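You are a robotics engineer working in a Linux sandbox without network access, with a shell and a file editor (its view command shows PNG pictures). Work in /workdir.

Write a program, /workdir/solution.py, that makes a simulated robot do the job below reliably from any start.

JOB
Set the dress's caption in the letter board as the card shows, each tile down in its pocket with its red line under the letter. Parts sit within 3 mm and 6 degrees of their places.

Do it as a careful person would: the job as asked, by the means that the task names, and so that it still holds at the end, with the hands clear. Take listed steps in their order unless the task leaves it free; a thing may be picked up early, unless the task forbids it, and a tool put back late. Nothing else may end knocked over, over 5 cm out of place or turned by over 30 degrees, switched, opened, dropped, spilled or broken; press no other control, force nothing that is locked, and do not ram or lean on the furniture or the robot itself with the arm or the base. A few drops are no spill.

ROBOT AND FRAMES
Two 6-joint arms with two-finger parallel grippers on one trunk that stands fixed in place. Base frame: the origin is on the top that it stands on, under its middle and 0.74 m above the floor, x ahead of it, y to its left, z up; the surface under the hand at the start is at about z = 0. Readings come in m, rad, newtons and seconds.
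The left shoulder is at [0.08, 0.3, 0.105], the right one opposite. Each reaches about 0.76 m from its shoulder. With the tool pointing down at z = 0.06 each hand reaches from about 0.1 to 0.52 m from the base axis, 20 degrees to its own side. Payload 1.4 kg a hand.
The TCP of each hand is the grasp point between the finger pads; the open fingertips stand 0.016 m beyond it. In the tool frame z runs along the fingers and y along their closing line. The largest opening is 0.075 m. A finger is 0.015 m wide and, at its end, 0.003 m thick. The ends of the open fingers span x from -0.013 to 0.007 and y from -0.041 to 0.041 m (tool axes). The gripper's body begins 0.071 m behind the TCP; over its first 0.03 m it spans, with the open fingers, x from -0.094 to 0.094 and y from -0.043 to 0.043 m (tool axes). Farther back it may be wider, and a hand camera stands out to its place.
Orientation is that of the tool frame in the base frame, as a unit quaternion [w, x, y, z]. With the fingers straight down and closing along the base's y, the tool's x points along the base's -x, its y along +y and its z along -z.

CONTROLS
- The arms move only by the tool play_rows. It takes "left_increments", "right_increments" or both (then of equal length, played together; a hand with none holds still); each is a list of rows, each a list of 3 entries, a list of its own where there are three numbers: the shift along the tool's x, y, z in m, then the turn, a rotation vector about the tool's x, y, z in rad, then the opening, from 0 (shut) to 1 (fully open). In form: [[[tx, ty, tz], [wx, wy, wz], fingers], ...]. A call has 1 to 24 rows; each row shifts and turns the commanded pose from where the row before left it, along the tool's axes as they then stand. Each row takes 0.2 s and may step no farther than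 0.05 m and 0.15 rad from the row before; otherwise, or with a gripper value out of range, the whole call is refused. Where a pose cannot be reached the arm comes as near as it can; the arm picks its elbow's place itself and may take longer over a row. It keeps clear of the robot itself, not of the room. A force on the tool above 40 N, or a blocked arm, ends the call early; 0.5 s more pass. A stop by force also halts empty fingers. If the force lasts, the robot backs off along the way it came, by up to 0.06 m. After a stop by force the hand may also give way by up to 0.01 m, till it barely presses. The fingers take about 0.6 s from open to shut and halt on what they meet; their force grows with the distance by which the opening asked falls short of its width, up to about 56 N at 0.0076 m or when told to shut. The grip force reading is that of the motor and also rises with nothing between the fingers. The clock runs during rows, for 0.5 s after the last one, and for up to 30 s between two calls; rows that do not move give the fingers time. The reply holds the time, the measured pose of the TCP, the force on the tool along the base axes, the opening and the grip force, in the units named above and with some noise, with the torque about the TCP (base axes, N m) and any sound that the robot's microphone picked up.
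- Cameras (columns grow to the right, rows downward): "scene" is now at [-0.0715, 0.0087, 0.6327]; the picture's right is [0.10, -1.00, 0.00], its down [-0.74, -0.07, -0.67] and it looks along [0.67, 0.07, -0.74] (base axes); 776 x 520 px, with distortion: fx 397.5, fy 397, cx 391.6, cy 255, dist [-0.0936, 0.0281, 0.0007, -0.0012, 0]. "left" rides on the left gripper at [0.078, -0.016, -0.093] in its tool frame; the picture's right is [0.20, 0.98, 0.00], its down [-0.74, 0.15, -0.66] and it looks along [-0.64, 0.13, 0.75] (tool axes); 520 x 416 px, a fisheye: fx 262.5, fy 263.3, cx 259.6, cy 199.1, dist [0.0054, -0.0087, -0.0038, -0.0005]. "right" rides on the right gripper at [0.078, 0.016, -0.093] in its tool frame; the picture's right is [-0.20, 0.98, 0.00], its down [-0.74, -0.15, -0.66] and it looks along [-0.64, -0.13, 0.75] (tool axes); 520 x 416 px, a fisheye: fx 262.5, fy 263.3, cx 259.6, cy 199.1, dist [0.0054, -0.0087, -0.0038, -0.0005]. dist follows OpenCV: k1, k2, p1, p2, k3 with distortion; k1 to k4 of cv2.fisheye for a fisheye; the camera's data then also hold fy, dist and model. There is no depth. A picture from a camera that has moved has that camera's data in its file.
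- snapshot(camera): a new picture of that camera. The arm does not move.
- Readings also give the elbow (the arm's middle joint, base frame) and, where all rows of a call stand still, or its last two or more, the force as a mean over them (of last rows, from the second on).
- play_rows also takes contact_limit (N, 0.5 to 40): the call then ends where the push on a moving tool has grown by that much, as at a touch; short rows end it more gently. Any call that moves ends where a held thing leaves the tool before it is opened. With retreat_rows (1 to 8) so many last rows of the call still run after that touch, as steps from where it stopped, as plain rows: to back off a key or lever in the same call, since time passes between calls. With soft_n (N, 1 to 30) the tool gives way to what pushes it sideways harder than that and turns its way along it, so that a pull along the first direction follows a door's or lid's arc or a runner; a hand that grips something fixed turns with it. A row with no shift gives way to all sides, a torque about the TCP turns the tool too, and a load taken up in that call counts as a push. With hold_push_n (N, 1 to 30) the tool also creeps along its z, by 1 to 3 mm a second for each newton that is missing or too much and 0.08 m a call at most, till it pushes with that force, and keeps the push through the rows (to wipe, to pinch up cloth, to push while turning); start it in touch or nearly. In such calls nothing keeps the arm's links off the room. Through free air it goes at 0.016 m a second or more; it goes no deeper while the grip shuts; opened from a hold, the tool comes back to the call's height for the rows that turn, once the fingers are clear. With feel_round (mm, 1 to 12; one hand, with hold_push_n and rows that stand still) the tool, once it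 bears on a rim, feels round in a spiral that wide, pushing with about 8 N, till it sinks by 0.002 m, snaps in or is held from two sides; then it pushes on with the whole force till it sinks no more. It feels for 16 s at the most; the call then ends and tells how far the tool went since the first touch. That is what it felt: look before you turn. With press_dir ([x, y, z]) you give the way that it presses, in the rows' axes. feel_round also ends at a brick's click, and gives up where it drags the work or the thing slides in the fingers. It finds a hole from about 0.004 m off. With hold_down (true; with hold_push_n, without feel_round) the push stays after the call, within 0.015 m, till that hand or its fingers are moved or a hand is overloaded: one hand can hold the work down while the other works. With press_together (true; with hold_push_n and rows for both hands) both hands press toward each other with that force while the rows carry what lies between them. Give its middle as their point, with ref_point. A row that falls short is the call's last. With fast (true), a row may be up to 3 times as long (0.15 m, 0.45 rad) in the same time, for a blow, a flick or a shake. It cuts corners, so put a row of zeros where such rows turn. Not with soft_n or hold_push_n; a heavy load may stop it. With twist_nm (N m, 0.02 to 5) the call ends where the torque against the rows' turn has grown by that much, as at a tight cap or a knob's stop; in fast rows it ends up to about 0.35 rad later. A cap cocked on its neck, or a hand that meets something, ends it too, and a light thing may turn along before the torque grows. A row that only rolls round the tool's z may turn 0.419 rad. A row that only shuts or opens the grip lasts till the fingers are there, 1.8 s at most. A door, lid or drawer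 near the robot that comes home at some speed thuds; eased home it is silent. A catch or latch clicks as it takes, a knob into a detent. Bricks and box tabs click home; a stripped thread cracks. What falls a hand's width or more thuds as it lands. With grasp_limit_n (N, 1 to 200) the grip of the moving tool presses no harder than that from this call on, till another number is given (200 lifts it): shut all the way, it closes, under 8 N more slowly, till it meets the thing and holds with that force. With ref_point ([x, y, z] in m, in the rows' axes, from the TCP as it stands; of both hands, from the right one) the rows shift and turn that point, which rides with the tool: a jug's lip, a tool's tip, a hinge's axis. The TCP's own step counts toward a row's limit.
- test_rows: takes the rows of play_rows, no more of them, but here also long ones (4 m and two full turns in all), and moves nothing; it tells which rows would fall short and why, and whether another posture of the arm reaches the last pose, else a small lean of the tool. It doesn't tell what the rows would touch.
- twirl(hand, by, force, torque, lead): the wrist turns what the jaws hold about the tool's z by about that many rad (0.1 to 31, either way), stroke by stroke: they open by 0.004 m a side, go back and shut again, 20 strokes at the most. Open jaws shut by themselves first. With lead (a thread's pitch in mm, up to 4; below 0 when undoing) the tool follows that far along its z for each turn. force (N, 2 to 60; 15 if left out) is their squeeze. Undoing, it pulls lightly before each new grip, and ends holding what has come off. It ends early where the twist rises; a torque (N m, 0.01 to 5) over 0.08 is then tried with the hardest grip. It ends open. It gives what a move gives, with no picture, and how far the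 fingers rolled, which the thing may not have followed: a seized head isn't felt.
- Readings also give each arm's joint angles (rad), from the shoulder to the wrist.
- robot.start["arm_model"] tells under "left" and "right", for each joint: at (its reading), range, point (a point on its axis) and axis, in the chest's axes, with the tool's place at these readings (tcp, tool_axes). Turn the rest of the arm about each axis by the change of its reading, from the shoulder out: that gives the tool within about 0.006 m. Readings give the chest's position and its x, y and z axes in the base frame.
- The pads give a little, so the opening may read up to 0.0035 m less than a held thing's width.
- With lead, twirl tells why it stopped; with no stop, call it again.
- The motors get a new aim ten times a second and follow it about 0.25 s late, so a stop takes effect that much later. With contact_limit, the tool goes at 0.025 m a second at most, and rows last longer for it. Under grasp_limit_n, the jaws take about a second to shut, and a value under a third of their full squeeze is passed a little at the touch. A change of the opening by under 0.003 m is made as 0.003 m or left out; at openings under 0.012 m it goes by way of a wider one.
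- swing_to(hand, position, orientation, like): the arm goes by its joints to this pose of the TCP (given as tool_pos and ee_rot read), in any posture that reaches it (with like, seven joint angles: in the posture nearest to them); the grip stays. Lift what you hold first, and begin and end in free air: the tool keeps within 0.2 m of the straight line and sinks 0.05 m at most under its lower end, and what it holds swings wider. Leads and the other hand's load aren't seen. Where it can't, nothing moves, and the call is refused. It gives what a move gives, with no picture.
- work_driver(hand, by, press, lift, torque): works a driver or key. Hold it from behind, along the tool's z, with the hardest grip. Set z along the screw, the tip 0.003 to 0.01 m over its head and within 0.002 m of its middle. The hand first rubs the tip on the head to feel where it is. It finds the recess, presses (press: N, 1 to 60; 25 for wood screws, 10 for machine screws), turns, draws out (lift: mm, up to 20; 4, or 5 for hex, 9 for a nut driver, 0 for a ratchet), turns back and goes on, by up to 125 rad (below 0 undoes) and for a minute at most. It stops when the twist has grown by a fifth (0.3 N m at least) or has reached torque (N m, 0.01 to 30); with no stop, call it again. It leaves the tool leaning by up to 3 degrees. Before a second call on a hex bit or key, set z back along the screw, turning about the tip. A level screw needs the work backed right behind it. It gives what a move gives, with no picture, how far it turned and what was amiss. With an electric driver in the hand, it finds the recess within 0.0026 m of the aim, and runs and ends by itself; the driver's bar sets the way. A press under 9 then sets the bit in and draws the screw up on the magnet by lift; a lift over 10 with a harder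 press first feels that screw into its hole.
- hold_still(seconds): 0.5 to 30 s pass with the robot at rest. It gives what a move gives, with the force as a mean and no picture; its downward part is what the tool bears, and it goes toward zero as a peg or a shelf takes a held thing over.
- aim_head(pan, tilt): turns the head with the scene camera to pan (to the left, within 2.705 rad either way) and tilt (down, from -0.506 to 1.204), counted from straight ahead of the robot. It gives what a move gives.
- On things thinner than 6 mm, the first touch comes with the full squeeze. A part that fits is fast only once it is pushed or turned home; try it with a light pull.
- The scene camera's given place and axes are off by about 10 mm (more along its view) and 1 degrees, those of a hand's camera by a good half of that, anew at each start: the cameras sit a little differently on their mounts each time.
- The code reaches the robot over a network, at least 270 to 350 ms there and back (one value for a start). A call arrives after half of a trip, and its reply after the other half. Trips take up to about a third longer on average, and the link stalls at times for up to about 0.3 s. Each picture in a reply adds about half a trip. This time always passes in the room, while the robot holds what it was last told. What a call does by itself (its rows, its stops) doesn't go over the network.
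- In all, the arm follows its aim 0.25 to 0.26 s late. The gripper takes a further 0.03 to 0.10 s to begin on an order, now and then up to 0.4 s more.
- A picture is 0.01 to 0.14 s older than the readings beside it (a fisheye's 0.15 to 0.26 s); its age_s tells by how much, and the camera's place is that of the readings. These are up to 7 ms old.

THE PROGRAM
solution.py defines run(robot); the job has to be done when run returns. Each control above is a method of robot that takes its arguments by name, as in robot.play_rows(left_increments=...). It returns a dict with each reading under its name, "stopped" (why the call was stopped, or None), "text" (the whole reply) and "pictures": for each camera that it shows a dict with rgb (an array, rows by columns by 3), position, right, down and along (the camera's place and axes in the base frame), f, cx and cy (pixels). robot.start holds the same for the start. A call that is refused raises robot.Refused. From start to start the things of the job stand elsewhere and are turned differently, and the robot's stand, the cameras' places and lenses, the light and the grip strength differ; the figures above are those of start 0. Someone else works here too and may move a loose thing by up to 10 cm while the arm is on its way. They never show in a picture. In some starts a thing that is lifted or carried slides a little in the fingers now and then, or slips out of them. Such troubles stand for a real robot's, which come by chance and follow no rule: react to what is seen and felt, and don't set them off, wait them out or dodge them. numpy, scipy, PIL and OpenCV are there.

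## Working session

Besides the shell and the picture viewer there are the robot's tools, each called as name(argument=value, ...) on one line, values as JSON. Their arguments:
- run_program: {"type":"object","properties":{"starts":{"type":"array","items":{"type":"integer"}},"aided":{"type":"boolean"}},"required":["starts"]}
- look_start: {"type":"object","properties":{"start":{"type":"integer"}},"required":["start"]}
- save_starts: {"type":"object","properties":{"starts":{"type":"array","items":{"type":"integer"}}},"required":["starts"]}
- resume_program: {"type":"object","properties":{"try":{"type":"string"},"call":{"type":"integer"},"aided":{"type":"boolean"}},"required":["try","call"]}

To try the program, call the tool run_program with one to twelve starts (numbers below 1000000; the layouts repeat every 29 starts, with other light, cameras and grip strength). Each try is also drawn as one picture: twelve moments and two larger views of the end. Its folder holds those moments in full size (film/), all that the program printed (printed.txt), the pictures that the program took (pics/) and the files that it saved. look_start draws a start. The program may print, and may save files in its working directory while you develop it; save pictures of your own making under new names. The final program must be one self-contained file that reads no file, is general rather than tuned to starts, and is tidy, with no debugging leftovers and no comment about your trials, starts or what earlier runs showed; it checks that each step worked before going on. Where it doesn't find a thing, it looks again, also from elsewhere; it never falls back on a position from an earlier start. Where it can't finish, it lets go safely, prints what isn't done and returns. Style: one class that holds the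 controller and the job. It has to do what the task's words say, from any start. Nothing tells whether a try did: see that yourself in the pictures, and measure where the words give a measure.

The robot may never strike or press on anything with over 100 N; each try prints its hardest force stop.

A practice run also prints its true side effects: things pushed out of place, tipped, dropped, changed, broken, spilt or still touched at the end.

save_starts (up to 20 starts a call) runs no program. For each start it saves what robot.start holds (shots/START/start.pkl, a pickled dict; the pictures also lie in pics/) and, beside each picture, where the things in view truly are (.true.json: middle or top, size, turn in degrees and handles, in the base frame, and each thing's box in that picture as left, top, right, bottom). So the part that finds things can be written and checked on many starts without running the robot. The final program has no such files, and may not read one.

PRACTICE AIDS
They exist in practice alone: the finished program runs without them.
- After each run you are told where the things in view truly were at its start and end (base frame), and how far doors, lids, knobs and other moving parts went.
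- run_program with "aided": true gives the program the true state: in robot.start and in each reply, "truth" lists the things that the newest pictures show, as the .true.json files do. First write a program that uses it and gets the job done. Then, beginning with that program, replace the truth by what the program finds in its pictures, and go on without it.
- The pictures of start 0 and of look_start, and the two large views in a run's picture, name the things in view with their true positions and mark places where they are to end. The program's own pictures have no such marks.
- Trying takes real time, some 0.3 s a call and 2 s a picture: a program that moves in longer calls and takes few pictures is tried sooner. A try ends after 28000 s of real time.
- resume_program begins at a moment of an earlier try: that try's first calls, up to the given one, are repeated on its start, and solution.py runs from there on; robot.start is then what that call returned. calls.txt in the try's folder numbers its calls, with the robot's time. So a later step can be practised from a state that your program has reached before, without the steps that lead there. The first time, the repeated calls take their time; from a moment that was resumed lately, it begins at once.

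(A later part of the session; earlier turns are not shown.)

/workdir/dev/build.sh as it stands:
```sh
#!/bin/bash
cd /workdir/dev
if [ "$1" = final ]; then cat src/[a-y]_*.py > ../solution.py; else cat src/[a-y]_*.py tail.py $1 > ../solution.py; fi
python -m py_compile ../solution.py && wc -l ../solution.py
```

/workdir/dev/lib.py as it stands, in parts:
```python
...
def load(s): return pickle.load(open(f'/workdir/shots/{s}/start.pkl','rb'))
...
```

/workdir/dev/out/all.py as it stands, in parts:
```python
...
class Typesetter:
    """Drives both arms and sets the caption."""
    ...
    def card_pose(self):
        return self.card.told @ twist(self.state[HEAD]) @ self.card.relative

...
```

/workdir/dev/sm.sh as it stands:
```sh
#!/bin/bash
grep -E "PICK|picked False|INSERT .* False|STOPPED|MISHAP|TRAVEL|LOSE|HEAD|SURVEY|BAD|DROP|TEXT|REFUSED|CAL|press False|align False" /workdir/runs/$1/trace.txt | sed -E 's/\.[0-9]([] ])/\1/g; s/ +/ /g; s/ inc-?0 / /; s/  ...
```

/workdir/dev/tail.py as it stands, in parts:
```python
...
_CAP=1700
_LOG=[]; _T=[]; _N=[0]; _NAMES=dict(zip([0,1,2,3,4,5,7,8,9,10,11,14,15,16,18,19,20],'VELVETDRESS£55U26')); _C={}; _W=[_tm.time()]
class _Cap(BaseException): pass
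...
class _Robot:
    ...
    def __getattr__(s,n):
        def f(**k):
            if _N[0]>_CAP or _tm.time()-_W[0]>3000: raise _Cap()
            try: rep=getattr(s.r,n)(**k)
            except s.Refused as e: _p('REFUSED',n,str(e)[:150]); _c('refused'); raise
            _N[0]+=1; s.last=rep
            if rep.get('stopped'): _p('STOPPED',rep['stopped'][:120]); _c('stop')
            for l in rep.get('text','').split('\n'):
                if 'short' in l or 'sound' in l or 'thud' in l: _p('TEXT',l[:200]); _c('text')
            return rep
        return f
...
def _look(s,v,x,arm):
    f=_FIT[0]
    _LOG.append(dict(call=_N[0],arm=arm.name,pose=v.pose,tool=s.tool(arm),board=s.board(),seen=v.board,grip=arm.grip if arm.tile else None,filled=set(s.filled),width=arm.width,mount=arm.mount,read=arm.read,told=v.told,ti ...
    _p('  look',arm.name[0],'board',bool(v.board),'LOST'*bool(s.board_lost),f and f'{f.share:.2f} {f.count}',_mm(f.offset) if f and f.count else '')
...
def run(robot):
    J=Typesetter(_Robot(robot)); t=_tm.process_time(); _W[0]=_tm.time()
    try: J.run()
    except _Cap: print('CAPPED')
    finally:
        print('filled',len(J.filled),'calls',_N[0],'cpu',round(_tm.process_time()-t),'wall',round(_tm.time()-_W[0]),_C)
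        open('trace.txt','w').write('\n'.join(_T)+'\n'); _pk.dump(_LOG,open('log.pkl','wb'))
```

```bash
cd /workdir/dev; for s in 41 45 48; do echo == $s; ./sm.sh 016_start$s 150| grep -vE "PICK.*-> [0-9]+ cost 0"; done
```

```text
== 41
 6 HEAD board [522 55 -91] 17
 21 CAL left [ 0 0 -0 -1 -0 0] [-1 -0 -0] [ 0 0 -0 -4 -5 -0] tiles 9
 36 CAL right [-0 0 -0 -1 1 1] [ 0 -0 0] [ 0 0 -0 -5 -1 -0] tiles 11
 68 SURVEY 32 17 of 17 S:0.97(584,293,0) 5:0.98(513,-194,0) R:0.97(375,126,-1) £:0.99(304,-18,-1) E:0.99(374,49,-1) S:0.98(297,-144,-1) E:0.99(420,-14
 68 PICK E [374 49 -1] left q1 tilt35 -> 4 cost 1.5
 92 PICK T [469 377 -2] left q1 tilt40 -> 5 cost 1.9
 115 PICK V [692 407 1] left q2 tilt45 -> [595 365] cost 3.1
 131 PICK V [594 362 -1] left q1 tilt30 -> 3 cost 1.0
 156 PICK E [ 419 -149 -0] left q1 tilt30 -> 1 cost 1.0
 182 PICK L [ 398 -233 0] right q1 tilt0 -> [ 415 -145] cost 2.1
 250 PICK V [690 197 0] left q3 tilt45 w35 -> [475 275] cost 3.3
 291 PICK U [691 309 -0] left q0 tilt43 -> 18 cost 1.6
 312 PICK S [583 293 -2] left q3 tilt25 -> [535 275] cost 1.4
 333 HEAD board [532 52 -91] 17
 536 PICK 5 [ 696 -223 0] right q3 tilt46 -> [385 35] cost 1.8
 539 LOSE 5 [ 696 -223 0]
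 539 picked False 0.0504 
 541 SURVEY 2 2 of 2 E:0.98(700,-26,-1) 5:0.99(691,-226,-1)
 541 PICK 5 [ 691 -225 -0] right q3 tilt46 -> [385 35] cost 1.8
 644 SURVEY 61 1 of 1 E:0.98(700,-26,-1)
 698 SURVEY 54 1 of 1 E:0.97(695,-28,1)
== 45
 6 HEAD board [ 538 -12 -178] 17
 21 HEAD board [ 532 -13 -178] 17
 28 CAL left [-0 0 -0 3 1 2] [1 1 0] [-0 -0 -0 -5 -1 3] tiles 9
 45 CAL right [ 0 0 -0 1 -0 0] [-1 1 0] [-0 0 -0 5 1 -2] tiles 10
 83 SURVEY 38 17 of 17 T:0.98(437,145,-1) E:0.99(266,221,0) S:0.98(281,153,1) 6:0.98(354,195,1) E:0.98(522,-362,-1) S:0.98(658,-283,-1) E:0.98(585,-38
 83 PICK V [462 355 -1] left q0 tilt0 -> [505 155] cost 3.4
 86 LOSE V [462 355 -1]
 86 picked False 0.0589 
 88 SURVEY 2 17 of 17 T:0.98(437,145,-1) S:0.98(281,153,1) E:0.98(522,-362,-1) S:0.98(658,-283,-1) E:0.98(585,-382,-1) L:0.97(275,-210,0) 2:0.97(376,-
 88 PICK V [415 309 -0] left q0 tilt0 -> [505 155] cost 3.4
 103 PICK V [505 156 -1] right q2 tilt45 -> 0 cost 2.4
 131 PICK £ [ 391 -195 -0] right q2 tilt0 -> [ 415 -175] cost 3.1
 147 PICK £ [ 413 -174 -1] left q2 tilt45 -> 14 cost 2.2
 174 PICK R [765 315 0] left q2 tilt53 inc-13 w40 -> [595 155] cost 6.1
 177 STOPPED stopped in row 8 (left hand): the force on the tool passed its limit at 40 N (the readings are from after the stop); the
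 178 MISHAP
 180 picked False 0.0521 
 180 PICK E [ 585 -382 -1] right q2 tilt40 -> 1 cost 1.3
 213 PICK 5 [ 469 -198 1] right q2 tilt0 -> [ 445 -175] cost 2.4
 230 PICK 5 [ 445 -177 -1] left q2 tilt40 -> 15 cost 1.3
 254 PICK E [266 220 0] left q2 tilt40 -> 9 cost 1.3
 271 HEAD board [ 532 -13 -178] 17
 319 PICK 5 [ 516 -257 -0] right q2 tilt5 -> [ 385 -175] cost 1.8
 372 HEAD board [ 531 -13 -178] 17
 411 PICK V [303 342 -0] left q2 tilt40 -> 3 cost 1.3
 428 HEAD board [ 531 -13 -178] 17
 435 HEAD board [ 531 -12 -178] 17
 442 HEAD board [ 531 -12 -178] 17
 457 PICK S [ 657 -283 -0] right q3 tilt35 -> 11 cost 1.2
 546 press False
 551 HEAD board [ 531 -14 -178] 17
 664 HEAD board [ 532 -13 -178] 17
 710 SURVEY 66 2 of 2 R:0.97(780,321,-0) D:0.96(299,-16,-1)
 774 SURVEY 64 2 of 2 D:0.96(298,-15,-1) R:0.97(780,321,-0)
== 48
 6 HEAD board [537 48 -89] 17
 21 CAL left [ 0 0 -0 -3 -1 -0] [-1 -0 -1] [-0 -0 0 -8 2 1] tiles 7
 37 CAL right [-0 -0 0 -1 0 -1] [ 1 -0 -1] [-0 0 -0 -1 -2 -1] tiles 8
 75 SURVEY 38 17 of 17 V:0.99(545,297,-0) V:0.99(409,-3,-1) E:0.97(401,-360,-1) 5:0.98(473,-191,1) 5:0.98(485,-327,-1) 2:0.97(426,-259,0) L:0.98(609,-
 75 PICK E [ 400 -359 -0] right q1 tilt40 -> 4 cost 1.8
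 91 HEAD board [543 45 -90] 17
 109 PICK V [544 297 -0] left q1 tilt35 -> 3 cost 1.2
 113 LOSE V [544 297 -0]
 113 picked False 0.051 
 113 PICK V [408 -3 -0] left q1 tilt35 -> 3 cost 1.2
 128 HEAD board [543 45 -90] 17
 147 HEAD board [543 45 -90] 17
 147 PICK T [421 238 -0] left q1 tilt46 -> 5 cost 2.4
 156 INSERT 5 False
 162 PICK T [443 243 -0] left q1 tilt0 -> [385 155] cost 2.6
 178 PICK T [384 154 -0] right q1 tilt35 -> 5 cost 1.2
 200 PICK L [ 609 -177 0] right q1 tilt30 -> [385 -55] cost 2.2
 248 PICK V [608 245 -0] left q1 tilt30 -> 0 cost 1.1
 278 PICK E [359 96 0] left q0 tilt0 -> [385 95] cost 2.0
 344 PICK S [ 334 -165 -1] right q2 tilt0 -> [385 -85] cost 1.4
 532 PICK 6 [454 437 -1] left q2 tilt0 -> [385 65] cost 1.6
 573 PICK 5 [ 484 -327 -0] right q3 tilt5 -> [385 -25] cost 1.3
 676 SURVEY 61 1 of 1 £:0.99(723,-162,1)
 736 SURVEY 60 1 of 1 £:0.99(723,-162,1)
```

```bash
cd /workdir/dev; python - <<'E'
import cv2,numpy as np
ims=[cv2.imread(f'/workdir/runs/016_start{s}/film.png')[650:1000,90:560] for s in (37,41,45,48)]
cv2.imwrite('out/a.png',np.vstack([np.hstack(ims[:2]),np.hstack(ims[2:])]))
E
```

```text
(no output)
```

View /workdir/dev/out/a.png

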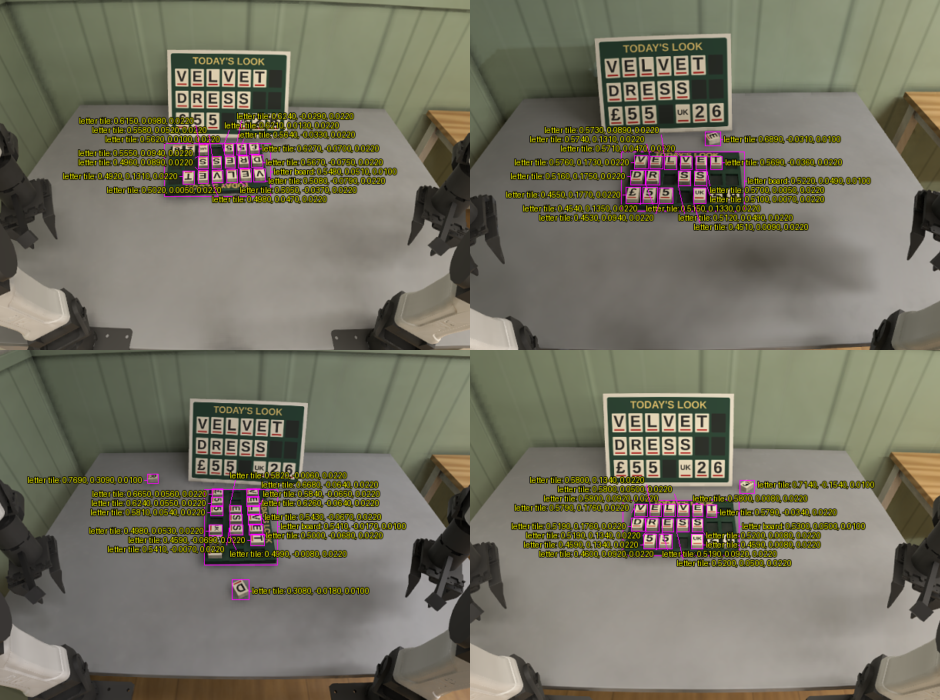

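```bash
cd /workdir/dev; python - <<'E'
s=open('tail.py').read()
s=s.replace("_LOG=[]; _T=[];","_LOG=[]; _MV=[]; _J=[None]; _T=[];")
s=s.replace("""            _N[0]+=1; s.last=rep
""","""            _N[0]+=1; s.last=rep
            if n=='play_rows':
                a=[a for a in _J[0].arms if a.name+'_increments' in k][0]
                _MV.append(dict(call=_N[0],arm=a.name,rows=k[a.name+'_increments'],t=rep['t'],q=rep[a.name+'_joint angles'],pos=rep[a.name+'_tool_pos'],cmd=a.command,force=rep[a.name+'_ft_force'],w=rep[a.name+'_gripper_width'],gf=rep[a.name+'_gripper_force'],text=rep['text'][:500] if rep['stopped'] or np.linalg.norm(a.command[:3,3]-rep[a.name+'_tool_pos'])>.012 else ''))
""")
s=s.replace("J=Typesetter(_Robot(robot));","J=_J[0]=Typesetter(_Robot(robot));")
s=s.replace("_pk.dump(_LOG,open('log.pkl','wb'))","_pk.dump(_LOG,open('log.pkl','wb')); _pk.dump(_MV,open('moves.pkl','wb'))")
s=s.replace("card=s.card_pose(),","card=s.card_pose(),state=s.state.copy(),")
open('tail.py','w').write(s)
E
./build.sh; python - <<'E'
import pickle
s=pickle.load(open('/workdir/shots/33/start.pkl','rb'))
print([k for k in s])
E
```

```text
1565 ../solution.py
['stopped', 'text', 't', 'left_tool_pos', 'left_ee_rot', 'left_ft_force', 'left_ft_torque', 'left_gripper_width', 'left_gripper_force', 'left_joint angles', 'left_elbow', 'right_tool_pos', 'right_ee_rot', 'right_ft_force', 'right_ft_torque', 'right_gripper_width', 'right_gripper_force', 'right_joint angles', 'right_elbow', 'chest position', 'chest axes', 'head pan, tilt', 'pictures', 'arm_model']
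```

run_program(starts=[29,31,32,34,35,36,39,40,42,43,44,46])

```text
start 29: the program ran to its end; ended at 1170 s after 558 calls; force stops 0; side effects: none; picture: runs/017_start29/film.png
truly, at the start (base frame, m): letter board middle [0.48, 0.0, 0.01], turned -90.0 degrees; letter tile middle [0.317, 0.064, 0.01], turned -92.0 degrees; letter tile middle [0.467, -0.334, 0.01], turned 106.0 degrees; letter tile middle [0.428, -0.226, 0.01], turned 10.0 degrees; letter tile middle [0.442, 0.334, 0.01], turned 153.0 degrees; letter tile middle [0.445, -0.398, 0.01], turned -42.0 degrees; letter tile middle [0.422, 0.428, 0.01], turned -55.0 degrees; letter tile middle [0.27, 0.154, 0.01], turned 35.0 degrees; letter tile middle [0.327, -0.011, 0.01], turned 143.0 degrees; letter tile middle [0.483, 0.266, 0.01], turned -24.0 degrees; letter tile middle [0.418, 0.202, 0.01], turned 124.0 degrees; letter tile middle [0.615, -0.286, 0.01], turned -35.0 degrees; letter tile middle [0.576, -0.375, 0.01], turned -124.0 degrees; letter tile middle [0.536, -0.278, 0.01], turned -11.0 degrees; letter tile middle [0.261, -0.254, 0.01], turned -78.0 degrees; letter tile middle [0.644, 0.111, 0.01], turned -12.0 degrees
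truly, at the end (base frame, m): letter board middle [0.48, 0.0, 0.01], turned -90.0 degrees; letter tile middle [0.53, 0.0, 0.022], turned -90.0 degrees; letter tile middle [0.53, -0.042, 0.022], turned -90.0 degrees; letter tile middle [0.53, 0.042, 0.022], turned -90.0 degrees; letter tile middle [0.53, 0.125, 0.022], turned -90.0 degrees; letter tile middle [0.47, 0.042, 0.022], turned -91.0 degrees; letter tile middle [0.53, -0.085, 0.022], turned -90.0 degrees; letter tile middle [0.471, 0.125, 0.022], turned -90.0 degrees; letter tile middle [0.47, 0.084, 0.022], turned -90.0 degrees; letter tile middle [0.53, 0.084, 0.022], turned -89.0 degrees; letter tile middle [0.47, -0.042, 0.022], turned -90.0 degrees; letter tile middle [0.469, 0.0, 0.022], turned -90.0 degrees; letter tile middle [0.411, 0.125, 0.022], turned -90.0 degrees; letter tile middle [0.41, 0.084, 0.022], turned -90.0 degrees; letter tile middle [0.41, 0.042, 0.022], turned -91.0 degrees; letter tile middle [0.41, -0.042, 0.022], turned -90.0 degrees
filled 17 calls 558 cpu 78 wall 936 {'head': 3, 'survey': 1, 'pick': 19, 'in': 17, 'down': 2, 'nopick': 2, 'inspect': 1}

start 31: the program ran to its end; ended at 3043 s after 1565 calls; force stops 0; side effects: none; picture: runs/017_start31/film.png
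truly, at the start (base frame, m): letter board middle [0.492, 0.04, 0.01], turned -87.0 degrees; letter tile middle [0.46, 0.456, 0.01], turned -113.0 degrees; letter tile middle [0.346, -0.17, 0.01], turned -31.0 degrees; letter tile middle [0.453, -0.168, 0.01], turned -133.0 degrees; letter tile middle [0.421, 0.245, 0.01], turned -12.0 degrees; letter tile middle [0.333, -0.073, 0.01], turned -79.0 degrees; letter tile middle [0.26, 0.346, 0.01], turned -117.0 degrees; letter tile middle [0.19, 0.21, 0.01], turned 63.0 degrees; letter tile middle [0.248, 0.112, 0.01], turned -156.0 degrees; letter tile middle [0.554, 0.355, 0.01], turned -113.0 degrees; letter tile middle [0.339, 0.124, 0.01], turned 154.0 degrees; letter tile middle [0.314, -0.004, 0.01], turned -142.0 degrees; letter tile middle [0.619, -0.227, 0.01], turned -163.0 degrees; letter tile middle [0.35, -0.304, 0.01], turned 94.0 degrees; letter tile middle [0.436, -0.344, 0.01], turned 98.0 degrees; letter tile middle [0.629, 0.389, 0.01], turned 56.0 degrees
truly, at the end (base frame, m): letter board middle [0.492, 0.04, 0.01], turned -87.0 degrees; letter tile middle [0.53, 0.442, 0.01], turned -112.0 degrees; letter tile middle [0.48, 0.083, 0.022], turned -87.0 degrees; letter tile middle [0.539, 0.085, 0.022], turned -88.0 degrees; letter tile middle [0.541, 0.043, 0.022], turned -88.0 degrees; letter tile middle [0.537, 0.127, 0.022], turned -86.0 degrees; letter tile middle [0.546, -0.041, 0.022], turned -88.0 degrees; letter tile middle [0.475, 0.165, 0.022], turned -87.0 degrees; letter tile middle [0.478, 0.124, 0.022], turned -87.0 degrees; letter tile middle [0.544, 0.001, 0.022], turned -87.0 degrees; letter tile middle [0.481, 0.041, 0.022], turned -87.0 degrees; letter tile middle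 [0.484, -0.001, 0.022], turned -87.0 degrees; letter tile middle [0.416, 0.163, 0.022], turned -87.0 degrees; letter tile middle [0.418, 0.121, 0.022], turned -87.0 degrees; letter tile middle [0.42, 0.079, 0.022], turned -87.0 degrees; letter tile middle [0.424, -0.004, 0.022], turned -87.0 degrees
Not done: no tile is set in row 1, place 1.
filled 16 calls 1565 cpu 123 wall 2203 {'head': 9, 'lose': 1, 'survey': 3, 'pick': 21, 'notin': 4, 'down': 5, 'in': 16, 'nopick': 43, 'noalign': 9, 'text': 1, 'mishap': 1, 'nogo': 1}

start 32: the program ran to its end; ended at 1344 s after 636 calls; force stops 0; side effects: none; picture: runs/017_start32/film.png
truly, at the start (base frame, m): letter board middle [0.308, -0.075, 0.01], turned -164.0 degrees; letter tile middle [0.616, 0.18, 0.01], turned 85.0 degrees; letter tile middle [0.58, -0.245, 0.01], turned 44.0 degrees; letter tile middle [0.653, 0.028, 0.01], turned 76.0 degrees; letter tile middle [0.241, 0.339, 0.01], turned -75.0 degrees; letter tile middle [0.534, 0.078, 0.01], turned -174.0 degrees; letter tile middle [0.465, 0.29, 0.01], turned -137.0 degrees; letter tile middle [0.236, 0.226, 0.01], turned 102.0 degrees; letter tile middle [0.5, 0.137, 0.01], turned -161.0 degrees; letter tile middle [0.62, 0.339, 0.01], turned 100.0 degrees; letter tile middle [0.387, 0.331, 0.01], turned 104.0 degrees; letter tile middle [0.5, -0.257, 0.01], turned -149.0 degrees; letter tile middle [0.43, -0.314, 0.01], turned 162.0 degrees; letter tile middle [0.614, -0.065, 0.01], turned -111.0 degrees; letter tile middle [0.337, -0.362, 0.01], turned 143.0 degrees; letter tile middle [0.307, 0.11, 0.01], turned 144.0 degrees
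truly, at the end (base frame, m): letter board middle [0.308, -0.075, 0.01], turned -164.0 degrees; letter tile middle [0.322, -0.124, 0.022], turned -164.0 degrees; letter tile middle [0.403, -0.1, 0.022], turned -164.0 degrees; letter tile middle [0.362, -0.112, 0.022], turned -164.0 degrees; letter tile middle [0.443, -0.088, 0.022], turned -164.0 degrees; letter tile middle [0.281, -0.135, 0.022], turned -164.0 degrees; letter tile middle [0.241, -0.147, 0.022], turned -164.0 degrees; letter tile middle [0.426, -0.03, 0.022], turned -164.0 degrees; letter tile middle [0.385, -0.042, 0.022], turned -164.0 degrees; letter tile middle [0.345, -0.054, 0.022], turned -164.0 degrees; letter tile middle [0.305, -0.065, 0.022], turned -164.0 degrees; letter tile middle [0.265, -0.077, 0.022], turned -164.0 degrees; letter tile middle [0.409, 0.027, 0.022], turned -164.0 degrees; letter tile middle [0.329, 0.004, 0.022], turned -164.0 degrees; letter tile middle [0.369, 0.016, 0.022], turned -164.0 degrees; letter tile middle [0.248, -0.02, 0.022], turned -164.0 degrees
filled 17 calls 636 cpu 61 wall 1001 {'head': 1, 'survey': 3, 'pick': 21, 'in': 17, 'nopress': 2, 'lose': 7, 'nopick': 5, 'down': 4, 'inspect': 1}

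start 34: the program ran to its end; ended at 1329 s after 528 calls; force stops 46, the hardest at 40 N; side effects: cb board is still touched; picture: runs/017_start34/film.png
truly, at the start (base frame, m): letter board middle [0.536, -0.051, 0.01], turned -90.0 degrees; letter tile middle [0.638, 0.298, 0.01], turned 100.0 degrees; letter tile middle [0.578, -0.306, 0.01], turned 149.0 degrees; letter tile middle [0.419, -0.324, 0.01], turned -135.0 degrees; letter tile middle [0.437, 0.268, 0.01], turned -173.0 degrees; letter tile middle [0.476, -0.255, 0.01], turned 26.0 degrees; letter tile middle [0.388, 0.327, 0.01], turned 58.0 degrees; letter tile middle [0.407, 0.158, 0.01], turned 163.0 degrees; letter tile middle [0.582, 0.22, 0.01], turned 40.0 degrees; letter tile middle [0.327, -0.033, 0.01], turned -135.0 degrees; letter tile middle [0.257, 0.112, 0.01], turned -62.0 degrees; letter tile middle [0.675, -0.296, 0.01], turned -119.0 degrees; letter tile middle [0.378, -0.207, 0.01], turned 149.0 degrees; letter tile middle [0.508, -0.466, 0.01], turned -81.0 degrees; letter tile middle [0.23, -0.345, 0.01], turned 128.0 degrees; letter tile middle [0.33, 0.216, 0.01], turned 38.0 degrees
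truly, at the end (base frame, m): letter board middle [0.536, -0.05, 0.009], turned -90.0 degrees; letter tile middle [0.586, 0.076, 0.022], turned -90.0 degrees; letter tile middle [0.526, -0.009, 0.022], turned -90.0 degrees; letter tile middle [0.586, -0.008, 0.022], turned -90.0 degrees; letter tile middle [0.586, -0.051, 0.022], turned -90.0 degrees; letter tile middle [0.586, 0.033, 0.022], turned -90.0 degrees; letter tile middle [0.587, -0.134, 0.022], turned -90.0 degrees; letter tile middle [0.407, 0.158, 0.01], turned 163.0 degrees; letter tile middle [0.526, 0.033, 0.022], turned -90.0 degrees; letter tile middle [0.587, -0.092, 0.022], turned -90.0 degrees; letter tile middle [0.526, -0.051, 0.022], turned -90.0 degrees; letter tile middle [0.67, -0.302, 0.01], turned -104.0 degrees; letter tile middle [0.378, -0.207, 0.01], turned 149.0 degrees; letter tile middle [0.508, -0.466, 0.01], turned -81.0 degrees; letter tile middle [0.466, -0.009, 0.022], turned -90.0 degrees; letter tile middle [0.33, 0.216, 0.01], turned 38.0 degrees
Stopped: the hands are held up again and again
Not done: no tile is set in row 2, place 1.
Not done: no tile is set in row 2, place 5.
Not done: no tile is set in row 3, place 1.
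Not done: no tile is set in row 3, place 2.
Not done: no tile is set in row 3, place 5.
Not done: no tile is set in row 3, place 6.
Not done: no tile is set in row 3, place 7.
filled 10 calls 528 cpu 63 wall 1452 {'head': 8, 'survey': 1, 'pick': 15, 'in': 10, 'mishap': 28, 'nopress': 1, 'notin': 1, 'down': 5, 'stop': 51, 'nopick': 11, 'nogo': 11}

start 35: the program ran to its end; ended at 1727 s after 868 calls; force stops 0; side effects: none; picture: runs/017_start35/film.png
truly, at the start (base frame, m): letter board middle [0.523, 0.002, 0.01], turned -94.0 degrees; letter tile middle [0.412, 0.406, 0.01], turned -122.0 degrees; letter tile middle [0.622, -0.22, 0.01], turned 26.0 degrees; letter tile middle [0.433, -0.227, 0.01], turned -83.0 degrees; letter tile middle [0.351, 0.202, 0.01], turned 124.0 degrees; letter tile middle [0.421, -0.3, 0.01], turned -164.0 degrees; letter tile middle [0.188, 0.238, 0.01], turned 122.0 degrees; letter tile middle [0.496, 0.229, 0.01], turned 133.0 degrees; letter tile middle [0.476, 0.312, 0.01], turned -73.0 degrees; letter tile middle [0.568, 0.248, 0.01], turned 116.0 degrees; letter tile middle [0.307, 0.052, 0.01], turned -108.0 degrees; letter tile middle [0.381, -0.367, 0.01], turned -174.0 degrees; letter tile middle [0.561, -0.381, 0.01], turned -152.0 degrees; letter tile middle [0.544, -0.205, 0.01], turned 142.0 degrees; letter tile middle [0.267, -0.279, 0.01], turned 135.0 degrees; letter tile middle [0.265, 0.181, 0.01], turned -102.0 degrees
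truly, at the end (base frame, m): letter board middle [0.523, 0.002, 0.01], turned -94.0 degrees; letter tile middle [0.572, -0.001, 0.022], turned -93.0 degrees; letter tile middle [0.516, 0.045, 0.022], turned -94.0 degrees; letter tile middle [0.575, 0.041, 0.022], turned -93.0 degrees; letter tile middle [0.581, 0.125, 0.022], turned -93.0 degrees; letter tile middle [0.57, -0.043, 0.022], turned -94.0 degrees; letter tile middle [0.568, -0.085, 0.022], turned -94.0 degrees; letter tile middle [0.521, 0.128, 0.022], turned -93.0 degrees; letter tile middle [0.518, 0.087, 0.022], turned -93.0 degrees; letter tile middle [0.578, 0.083, 0.022], turned -93.0 degrees; letter tile middle [0.513, 0.003, 0.022], turned -93.0 degrees; letter tile middle [0.51, -0.04, 0.022], turned -94.0 degrees; letter tile middle [0.461, 0.132, 0.022], turned -94.0 degrees; letter tile middle [0.459, 0.091, 0.022], turned -94.0 degrees; letter tile middle [0.455, 0.049, 0.022], turned -94.0 degrees; letter tile middle [0.45, -0.036, 0.022], turned -94.0 degrees
filled 17 calls 868 cpu 97 wall 1348 {'head': 2, 'survey': 1, 'pick': 29, 'in': 17, 'down': 11, 'mishap': 2, 'lose': 1, 'nopick': 4, 'unfit': 1, 'nopress': 3, 'text': 3, 'noalign': 2, 'notin': 4, 'unset': 4, 'inspect': 4}

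start 36: the program ran to its end; ended at 1845 s after 850 calls; force stops 0; side effects: none; picture: runs/017_start36/film.png
truly, at the start (base frame, m): letter board middle [0.47, 0.01, 0.01], turned -90.0 degrees; letter tile middle [0.52, 0.296, 0.01], turned -140.0 degrees; letter tile middle [0.232, -0.191, 0.01], turned 124.0 degrees; letter tile middle [0.284, -0.408, 0.01], turned -60.0 degrees; letter tile middle [0.471, 0.379, 0.01], turned 76.0 degrees; letter tile middle [0.394, -0.376, 0.01], turned -115.0 degrees; letter tile middle [0.324, 0.31, 0.01], turned 39.0 degrees; letter tile middle [0.629, -0.02, 0.01], turned 108.0 degrees; letter tile middle [0.516, 0.219, 0.01], turned -142.0 degrees; letter tile middle [0.285, 0.215, 0.01], turned -118.0 degrees; letter tile middle [0.229, 0.406, 0.01], turned -22.0 degrees; letter tile middle [0.577, -0.267, 0.01], turned -162.0 degrees; letter tile middle [0.467, -0.18, 0.01], turned -122.0 degrees; letter tile middle [0.233, -0.03, 0.01], turned 107.0 degrees; letter tile middle [0.508, -0.359, 0.01], turned -122.0 degrees; letter tile middle [0.687, 0.293, 0.01], turned -77.0 degrees
truly, at the end (base frame, m): letter board middle [0.47, 0.01, 0.01], turned -90.0 degrees; letter tile middle [0.52, 0.01, 0.022], turned -89.0 degrees; letter tile middle [0.46, 0.052, 0.022], turned -90.0 degrees; letter tile middle [0.519, 0.052, 0.022], turned -90.0 degrees; letter tile middle [0.519, 0.136, 0.022], turned -89.0 degrees; letter tile middle [0.52, -0.032, 0.022], turned -90.0 degrees; letter tile middle [0.52, -0.074, 0.022], turned -90.0 degrees; letter tile middle [0.459, 0.135, 0.022], turned -89.0 degrees; letter tile middle [0.459, 0.093, 0.022], turned -89.0 degrees; letter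 tile middle [0.519, 0.094, 0.022], turned -90.0 degrees; letter tile middle [0.46, -0.032, 0.022], turned -89.0 degrees; letter tile middle [0.46, 0.01, 0.022], turned -90.0 degrees; letter tile middle [0.399, 0.135, 0.022], turned -90.0 degrees; letter tile middle [0.4, 0.051, 0.022], turned -89.0 degrees; letter tile middle [0.399, 0.093, 0.022], turned -90.0 degrees; letter tile middle [0.4, -0.032, 0.022], turned -90.0 degrees
filled 17 calls 850 cpu 109 wall 1378 {'head': 22, 'survey': 3, 'lose': 3, 'nopick': 20, 'pick': 22, 'in': 17, 'noalign': 3, 'notin': 2, 'down': 5, 'unfit': 5, 'mishap': 1, 'inspect': 1}

start 39: the program ran to its end; ended at 1153 s after 549 calls; force stops 0; side effects: none; picture: runs/017_start39/film.png
truly, at the start (base frame, m): letter board middle [0.424, -0.031, 0.01], turned -94.0 degrees; letter tile middle [0.188, 0.273, 0.01], turned -160.0 degrees; letter tile middle [0.262, -0.177, 0.01], turned -18.0 degrees; letter tile middle [0.443, -0.291, 0.01], turned -115.0 degrees; letter tile middle [0.578, 0.023, 0.01], turned 112.0 degrees; letter tile middle [0.184, -0.032, 0.01], turned 52.0 degrees; letter tile middle [0.42, 0.244, 0.01], turned 162.0 degrees; letter tile middle [0.201, 0.131, 0.01], turned 105.0 degrees; letter tile middle [0.263, 0.362, 0.01], turned 66.0 degrees; letter tile middle [0.478, 0.166, 0.01], turned -168.0 degrees; letter tile middle [0.354, 0.18, 0.01], turned 10.0 degrees; letter tile middle [0.226, -0.377, 0.01], turned -27.0 degrees; letter tile middle [0.212, -0.11, 0.01], turned -27.0 degrees; letter tile middle [0.607, -0.335, 0.01], turned 163.0 degrees; letter tile middle [0.144, -0.133, 0.01], turned 171.0 degrees; letter tile middle [0.582, 0.34, 0.01], turned -151.0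 degrees
truly, at the end (base frame, m): letter board middle [0.424, -0.031, 0.01], turned -94.0 degrees; letter tile middle [0.473, -0.034, 0.022], turned -94.0 degrees; letter tile middle [0.471, -0.077, 0.022], turned -94.0 degrees; letter tile middle [0.476, 0.007, 0.022], turned -94.0 degrees; letter tile middle [0.482, 0.092, 0.022], turned -94.0 degrees; letter tile middle [0.479, 0.05, 0.022], turned -94.0 degrees; letter tile middle [0.468, -0.118, 0.022], turned -94.0 degrees; letter tile middle [0.421, 0.095, 0.022], turned -94.0 degrees; letter tile middle [0.419, 0.053, 0.022], turned -93.0 degrees; letter tile middle [0.417, 0.011, 0.022], turned -94.0 degrees; letter tile middle [0.414, -0.03, 0.022], turned -94.0 degrees; letter tile middle [0.411, -0.072, 0.022], turned -94.0 degrees; letter tile middle [0.362, 0.099, 0.022], turned -93.0 degrees; letter tile middle [0.36, 0.056, 0.022], turned -94.0 degrees; letter tile middle [0.356, 0.014, 0.022], turned -94.0 degrees; letter tile middle [0.351, -0.069, 0.022], turned -94.0 degrees
filled 17 calls 549 cpu 51 wall 858 {'head': 1, 'survey': 1, 'pick': 20, 'in': 17, 'nopick': 1, 'down': 3, 'lose': 1, 'inspect': 1}

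start 40: the program ran to its end; ended at 1527 s after 726 calls; force stops 0; side effects: none; picture: runs/017_start40/film.png
truly, at the start (base frame, m): letter board middle [0.466, 0.051, 0.01], turned -96.0 degrees; letter tile middle [0.277, 0.185, 0.01], turned -46.0 degrees; letter tile middle [0.528, -0.169, 0.01], turned 176.0 degrees; letter tile middle [0.637, -0.144, 0.01], turned -176.0 degrees; letter tile middle [0.486, 0.324, 0.01], turned 5.0 degrees; letter tile middle [0.29, 0.104, 0.01], turned 24.0 degrees; letter tile middle [0.412, 0.391, 0.01], turned -173.0 degrees; letter tile middle [0.41, 0.266, 0.01], turned -122.0 degrees; letter tile middle [0.18, 0.199, 0.01], turned 179.0 degrees; letter tile middle [0.63, -0.043, 0.01], turned 76.0 degrees; letter tile middle [0.631, 0.165, 0.01], turned -161.0 degrees; letter tile middle [0.389, -0.284, 0.01], turned 28.0 degrees; letter tile middle [0.561, -0.268, 0.01], turned -120.0 degrees; letter tile middle [0.17, -0.058, 0.01], turned 16.0 degrees; letter tile middle [0.393, -0.357, 0.01], turned -97.0 degrees; letter tile middle [0.301, 0.34, 0.01], turned 24.0 degrees
truly, at the end (base frame, m): letter board middle [0.466, 0.051, 0.01], turned -96.0 degrees; letter tile middle [0.528, 0.172, 0.022], turned -95.0 degrees; letter tile middle [0.523, 0.129, 0.022], turned -96.0 degrees; letter tile middle [0.519, 0.087, 0.022], turned -95.0 degrees; letter tile middle [0.515, 0.046, 0.022], turned -95.0 degrees; letter tile middle [0.512, 0.004, 0.022], turned -97.0 degrees; letter tile middle [0.508, -0.038, 0.022], turned -96.0 degrees; letter tile middle [0.468, 0.177, 0.022], turned -96.0 degrees; letter tile middle [0.464, 0.136, 0.022], turned -96.0 degrees; letter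 tile middle [0.46, 0.093, 0.022], turned -96.0 degrees; letter tile middle [0.456, 0.052, 0.022], turned -96.0 degrees; letter tile middle [0.452, 0.01, 0.022], turned -96.0 degrees; letter tile middle [0.409, 0.182, 0.022], turned -95.0 degrees; letter tile middle [0.405, 0.141, 0.022], turned -96.0 degrees; letter tile middle [0.4, 0.099, 0.022], turned -96.0 degrees; letter tile middle [0.392, 0.016, 0.022], turned -96.0 degrees
filled 17 calls 726 cpu 83 wall 1188 {'head': 9, 'survey': 1, 'pick': 25, 'mishap': 1, 'in': 17, 'down': 8, 'lose': 1, 'nopick': 1, 'noalign': 2, 'notin': 3, 'inspect': 1}

start 42: the program ran to its end; ended at 1159 s after 586 calls; force stops 0; side effects: none; picture: runs/017_start42/film.png
truly, at the start (base frame, m): letter board middle [0.417, -0.025, 0.01], turned 4.0 degrees; letter tile middle [0.46, 0.136, 0.01], turned 118.0 degrees; letter tile middle [0.423, -0.249, 0.01], turned 41.0 degrees; letter tile middle [0.533, -0.207, 0.01], turned 149.0 degrees; letter tile middle [0.27, 0.18, 0.01], turned -21.0 degrees; letter tile middle [0.459, -0.316, 0.01], turned 25.0 degrees; letter tile middle [0.43, 0.246, 0.01], turned 7.0 degrees; letter tile middle [0.62, 0.089, 0.01], turned -129.0 degrees; letter tile middle [0.208, 0.233, 0.01], turned -144.0 degrees; letter tile middle [0.681, 0.217, 0.01], turned 22.0 degrees; letter tile middle [0.508, 0.362, 0.01], turned -20.0 degrees; letter tile middle [0.271, -0.23, 0.01], turned 4.0 degrees; letter tile middle [0.535, -0.466, 0.01], turned 62.0 degrees; letter tile middle [0.582, -0.295, 0.01], turned 68.0 degrees; letter tile middle [0.215, -0.434, 0.01], turned 135.0 degrees; letter tile middle [0.241, 0.347, 0.01], turned 51.0 degrees
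truly, at the end (base frame, m): letter board middle [0.417, -0.025, 0.01], turned 4.0 degrees; letter tile middle [0.287, 0.015, 0.022], turned 4.0 degrees; letter tile middle [0.376, -0.038, 0.022], turned 4.0 degrees; letter tile middle [0.372, 0.021, 0.022], turned 4.0 degrees; letter tile middle [0.413, 0.024, 0.022], turned 4.0 degrees; letter tile middle [0.455, 0.027, 0.022], turned 4.0 degrees; letter tile middle [0.497, 0.03, 0.022], turned 4.0 degrees; letter tile middle [0.291, -0.044, 0.022], turned 4.0 degrees; letter tile middle [0.333, -0.041, 0.022], turned 4.0 degrees; letter tile middle [0.329, 0.018, 0.022], turned 4.0 degrees; letter tile middle [0.417, -0.035, 0.022], turned 4.0 degrees; letter tile middle [0.46, -0.033, 0.022], turned 4.0 degrees; letter tile middle [0.296, -0.104, 0.022], turned 4.0 degrees; letter tile middle [0.338, -0.102, 0.022], turned 4.0 degrees; letter tile middle [0.379, -0.098, 0.022], turned 4.0 degrees; letter tile middle [0.463, -0.092, 0.022], turned 4.0 degrees
filled 17 calls 586 cpu 47 wall 870 {'head': 1, 'survey': 2, 'pick': 22, 'down': 4, 'in': 17, 'unfit': 1, 'stop': 1, 'mishap': 2, 'nogo': 2, 'lose': 1, 'drop': 1, 'notin': 1, 'nopick': 1, 'inspect': 1}

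start 43: the program ran to its end; ended at 1814 s after 858 calls; force stops 10, the hardest at 40 N; side effects: none; picture: runs/017_start43/film.png
truly, at the start (base frame, m): letter board middle [0.481, -0.016, 0.01], turned -89.0 degrees; letter tile middle [0.506, 0.349, 0.01], turned 98.0 degrees; letter tile middle [0.229, -0.121, 0.01], turned 33.0 degrees; letter tile middle [0.633, -0.08, 0.01], turned -87.0 degrees; letter tile middle [0.601, 0.318, 0.01], turned 124.0 degrees; letter tile middle [0.422, -0.227, 0.01], turned 62.0 degrees; letter tile middle [0.195, 0.208, 0.01], turned 144.0 degrees; letter tile middle [0.281, 0.282, 0.01], turned -116.0 degrees; letter tile middle [0.314, -0.095, 0.01], turned -163.0 degrees; letter tile middle [0.664, 0.194, 0.01], turned 114.0 degrees; letter tile middle [0.418, 0.29, 0.01], turned -70.0 degrees; letter tile middle [0.538, -0.249, 0.01], turned 78.0 degrees; letter tile middle [0.312, -0.317, 0.01], turned -4.0 degrees; letter tile middle [0.617, -0.23, 0.01], turned -24.0 degrees; letter tile middle [0.338, -0.224, 0.01], turned -63.0 degrees; letter tile middle [0.298, 0.368, 0.01], turned -174.0 degrees
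truly, at the end (base frame, m): letter board middle [0.484, -0.015, 0.01], turned -90.0 degrees; letter tile middle [0.534, -0.015, 0.022], turned -90.0 degrees; letter tile middle [0.535, -0.057, 0.022], turned -90.0 degrees; letter tile middle [0.534, 0.028, 0.022], turned -89.0 degrees; letter tile middle [0.534, 0.111, 0.022], turned -90.0 degrees; letter tile middle [0.534, 0.07, 0.022], turned -90.0 degrees; letter tile middle [0.535, -0.098, 0.022], turned -89.0 degrees; letter tile middle [0.473, 0.111, 0.022], turned -90.0 degrees; letter tile middle [0.474, 0.069, 0.022], turned -90.0 degrees; letter tile middle [0.474, 0.028, 0.022], turned -90.0 degrees; letter tile middle [0.475, -0.014, 0.022], turned -90.0 degrees; letter tile middle [0.474, -0.056, 0.022], turned -89.0 degrees; letter tile middle [0.413, 0.11, 0.022], turned -89.0 degrees; letter tile middle [0.414, 0.069, 0.022], turned -89.0 degrees; letter tile middle [0.414, 0.027, 0.022], turned -90.0 degrees; letter tile middle [0.414, -0.058, 0.022], turned -89.0 degrees
filled 17 calls 858 cpu 78 wall 1350 {'head': 7, 'survey': 8, 'pick': 27, 'mishap': 19, 'nogo': 13, 'notin': 2, 'down': 9, 'in': 18, 'stop': 10, 'noalign': 1, 'nopick': 21, 'lose': 20, 'text': 1, 'unset': 1, 'inspect': 2}

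start 44: the program ran to its end; ended at 1068 s after 536 calls; force stops 0; side effects: none; picture: runs/017_start44/film.png
truly, at the start (base frame, m): letter board middle [0.43, 0.05, 0.01], turned -90.0 degrees; letter tile middle [0.406, 0.361, 0.01], turned -18.0 degrees; letter tile middle [0.187, 0.106, 0.01], turned 0.0 degrees; letter tile middle [0.567, -0.238, 0.01], turned -147.0 degrees; letter tile middle [0.431, 0.272, 0.01], turned -7.0 degrees; letter tile middle [0.356, -0.173, 0.01], turned -39.0 degrees; letter tile middle [0.631, 0.445, 0.01], turned -178.0 degrees; letter tile middle [0.502, 0.286, 0.01], turned -52.0 degrees; letter tile middle [0.186, 0.017, 0.01], turned 108.0 degrees; letter tile middle [0.591, 0.105, 0.01], turned 144.0 degrees; letter tile middle [0.19, 0.436, 0.01], turned -17.0 degrees; letter tile middle [0.264, -0.148, 0.01], turned -87.0 degrees; letter tile middle [0.449, -0.335, 0.01], turned 100.0 degrees; letter tile middle [0.233, -0.23, 0.01], turned 6.0 degrees; letter tile middle [0.299, -0.259, 0.01], turned 119.0 degrees; letter tile middle [0.365, 0.475, 0.01], turned -44.0 degrees
truly, at the end (base frame, m): letter board middle [0.43, 0.05, 0.01], turned -90.0 degrees; letter tile middle [0.479, 0.175, 0.022], turned -90.0 degrees; letter tile middle [0.48, 0.008, 0.022], turned -90.0 degrees; letter tile middle [0.48, 0.092, 0.022], turned -90.0 degrees; letter tile middle [0.48, 0.049, 0.022], turned -90.0 degrees; letter tile middle [0.42, 0.092, 0.022], turned -90.0 degrees; letter tile middle [0.481, -0.034, 0.022], turned -90.0 degrees; letter tile middle [0.42, 0.176, 0.022], turned -90.0 degrees; letter tile middle [0.419, 0.133, 0.022], turned -90.0 degrees; letter tile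 middle [0.479, 0.134, 0.022], turned -90.0 degrees; letter tile middle [0.42, 0.008, 0.022], turned -89.0 degrees; letter tile middle [0.419, 0.05, 0.022], turned -90.0 degrees; letter tile middle [0.36, 0.176, 0.022], turned -90.0 degrees; letter tile middle [0.36, 0.092, 0.022], turned -90.0 degrees; letter tile middle [0.36, 0.134, 0.022], turned -90.0 degrees; letter tile middle [0.36, 0.008, 0.022], turned -90.0 degrees
filled 17 calls 536 cpu 58 wall 834 {'head': 1, 'survey': 1, 'pick': 20, 'in': 17, 'down': 3, 'inspect': 1}

start 46: the program ran to its end; ended at 1121 s after 539 calls; force stops 0; side effects: none; picture: runs/017_start46/film.png
truly, at the start (base frame, m): letter board middle [0.426, -0.029, 0.01], turned -89.0 degrees; letter tile middle [0.479, 0.175, 0.01], turned 89.0 degrees; letter tile middle [0.568, -0.123, 0.01], turned -72.0 degrees; letter tile middle [0.24, -0.177, 0.01], turned -66.0 degrees; letter tile middle [0.273, -0.062, 0.01], turned 34.0 degrees; letter tile middle [0.569, -0.22, 0.01], turned 96.0 degrees; letter tile middle [0.209, 0.067, 0.01], turned -160.0 degrees; letter tile middle [0.451, 0.373, 0.01], turned -118.0 degrees; letter tile middle [0.272, 0.363, 0.01], turned -28.0 degrees; letter tile middle [0.575, 0.076, 0.01], turned -10.0 degrees; letter tile middle [0.514, 0.286, 0.01], turned 164.0 degrees; letter tile middle [0.261, -0.386, 0.01], turned -115.0 degrees; letter tile middle [0.347, -0.343, 0.01], turned 2.0 degrees; letter tile middle [0.449, -0.31, 0.01], turned -14.0 degrees; letter tile middle [0.499, -0.219, 0.01], turned 70.0 degrees; letter tile middle [0.36, 0.208, 0.01], turned -15.0 degrees
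truly, at the end (base frame, m): letter board middle [0.426, -0.029, 0.01], turned -89.0 degrees; letter tile middle [0.472, 0.098, 0.022], turned -89.0 degrees; letter tile middle [0.473, 0.056, 0.022], turned -89.0 degrees; letter tile middle [0.474, 0.014, 0.022], turned -88.0 degrees; letter tile middle [0.476, -0.028, 0.022], turned -89.0 degrees; letter tile middle [0.414, 0.012, 0.022], turned -89.0 degrees; letter tile middle [0.477, -0.111, 0.022], turned -88.0 degrees; letter tile middle [0.413, 0.097, 0.022], turned -89.0 degrees; letter tile middle [0.414, 0.055, 0.022], turned -89.0 degrees; letter tile middle [0.477, -0.07, 0.022], turned -89.0 degrees; letter tile middle [0.416, -0.071, 0.022], turned -88.0 degrees; letter tile middle [0.415, -0.03, 0.022], turned -89.0 degrees; letter tile middle [0.352, 0.095, 0.022], turned -88.0 degrees; letter tile middle [0.354, 0.011, 0.022], turned -88.0 degrees; letter tile middle [0.353, 0.053, 0.022], turned -88.0 degrees; letter tile middle [0.356, -0.073, 0.022], turned -89.0 degrees
filled 17 calls 539 cpu 46 wall 825 {'head': 2, 'survey': 1, 'pick': 20, 'in': 17, 'lose': 1, 'nopick': 1, 'down': 3, 'inspect': 1}
```

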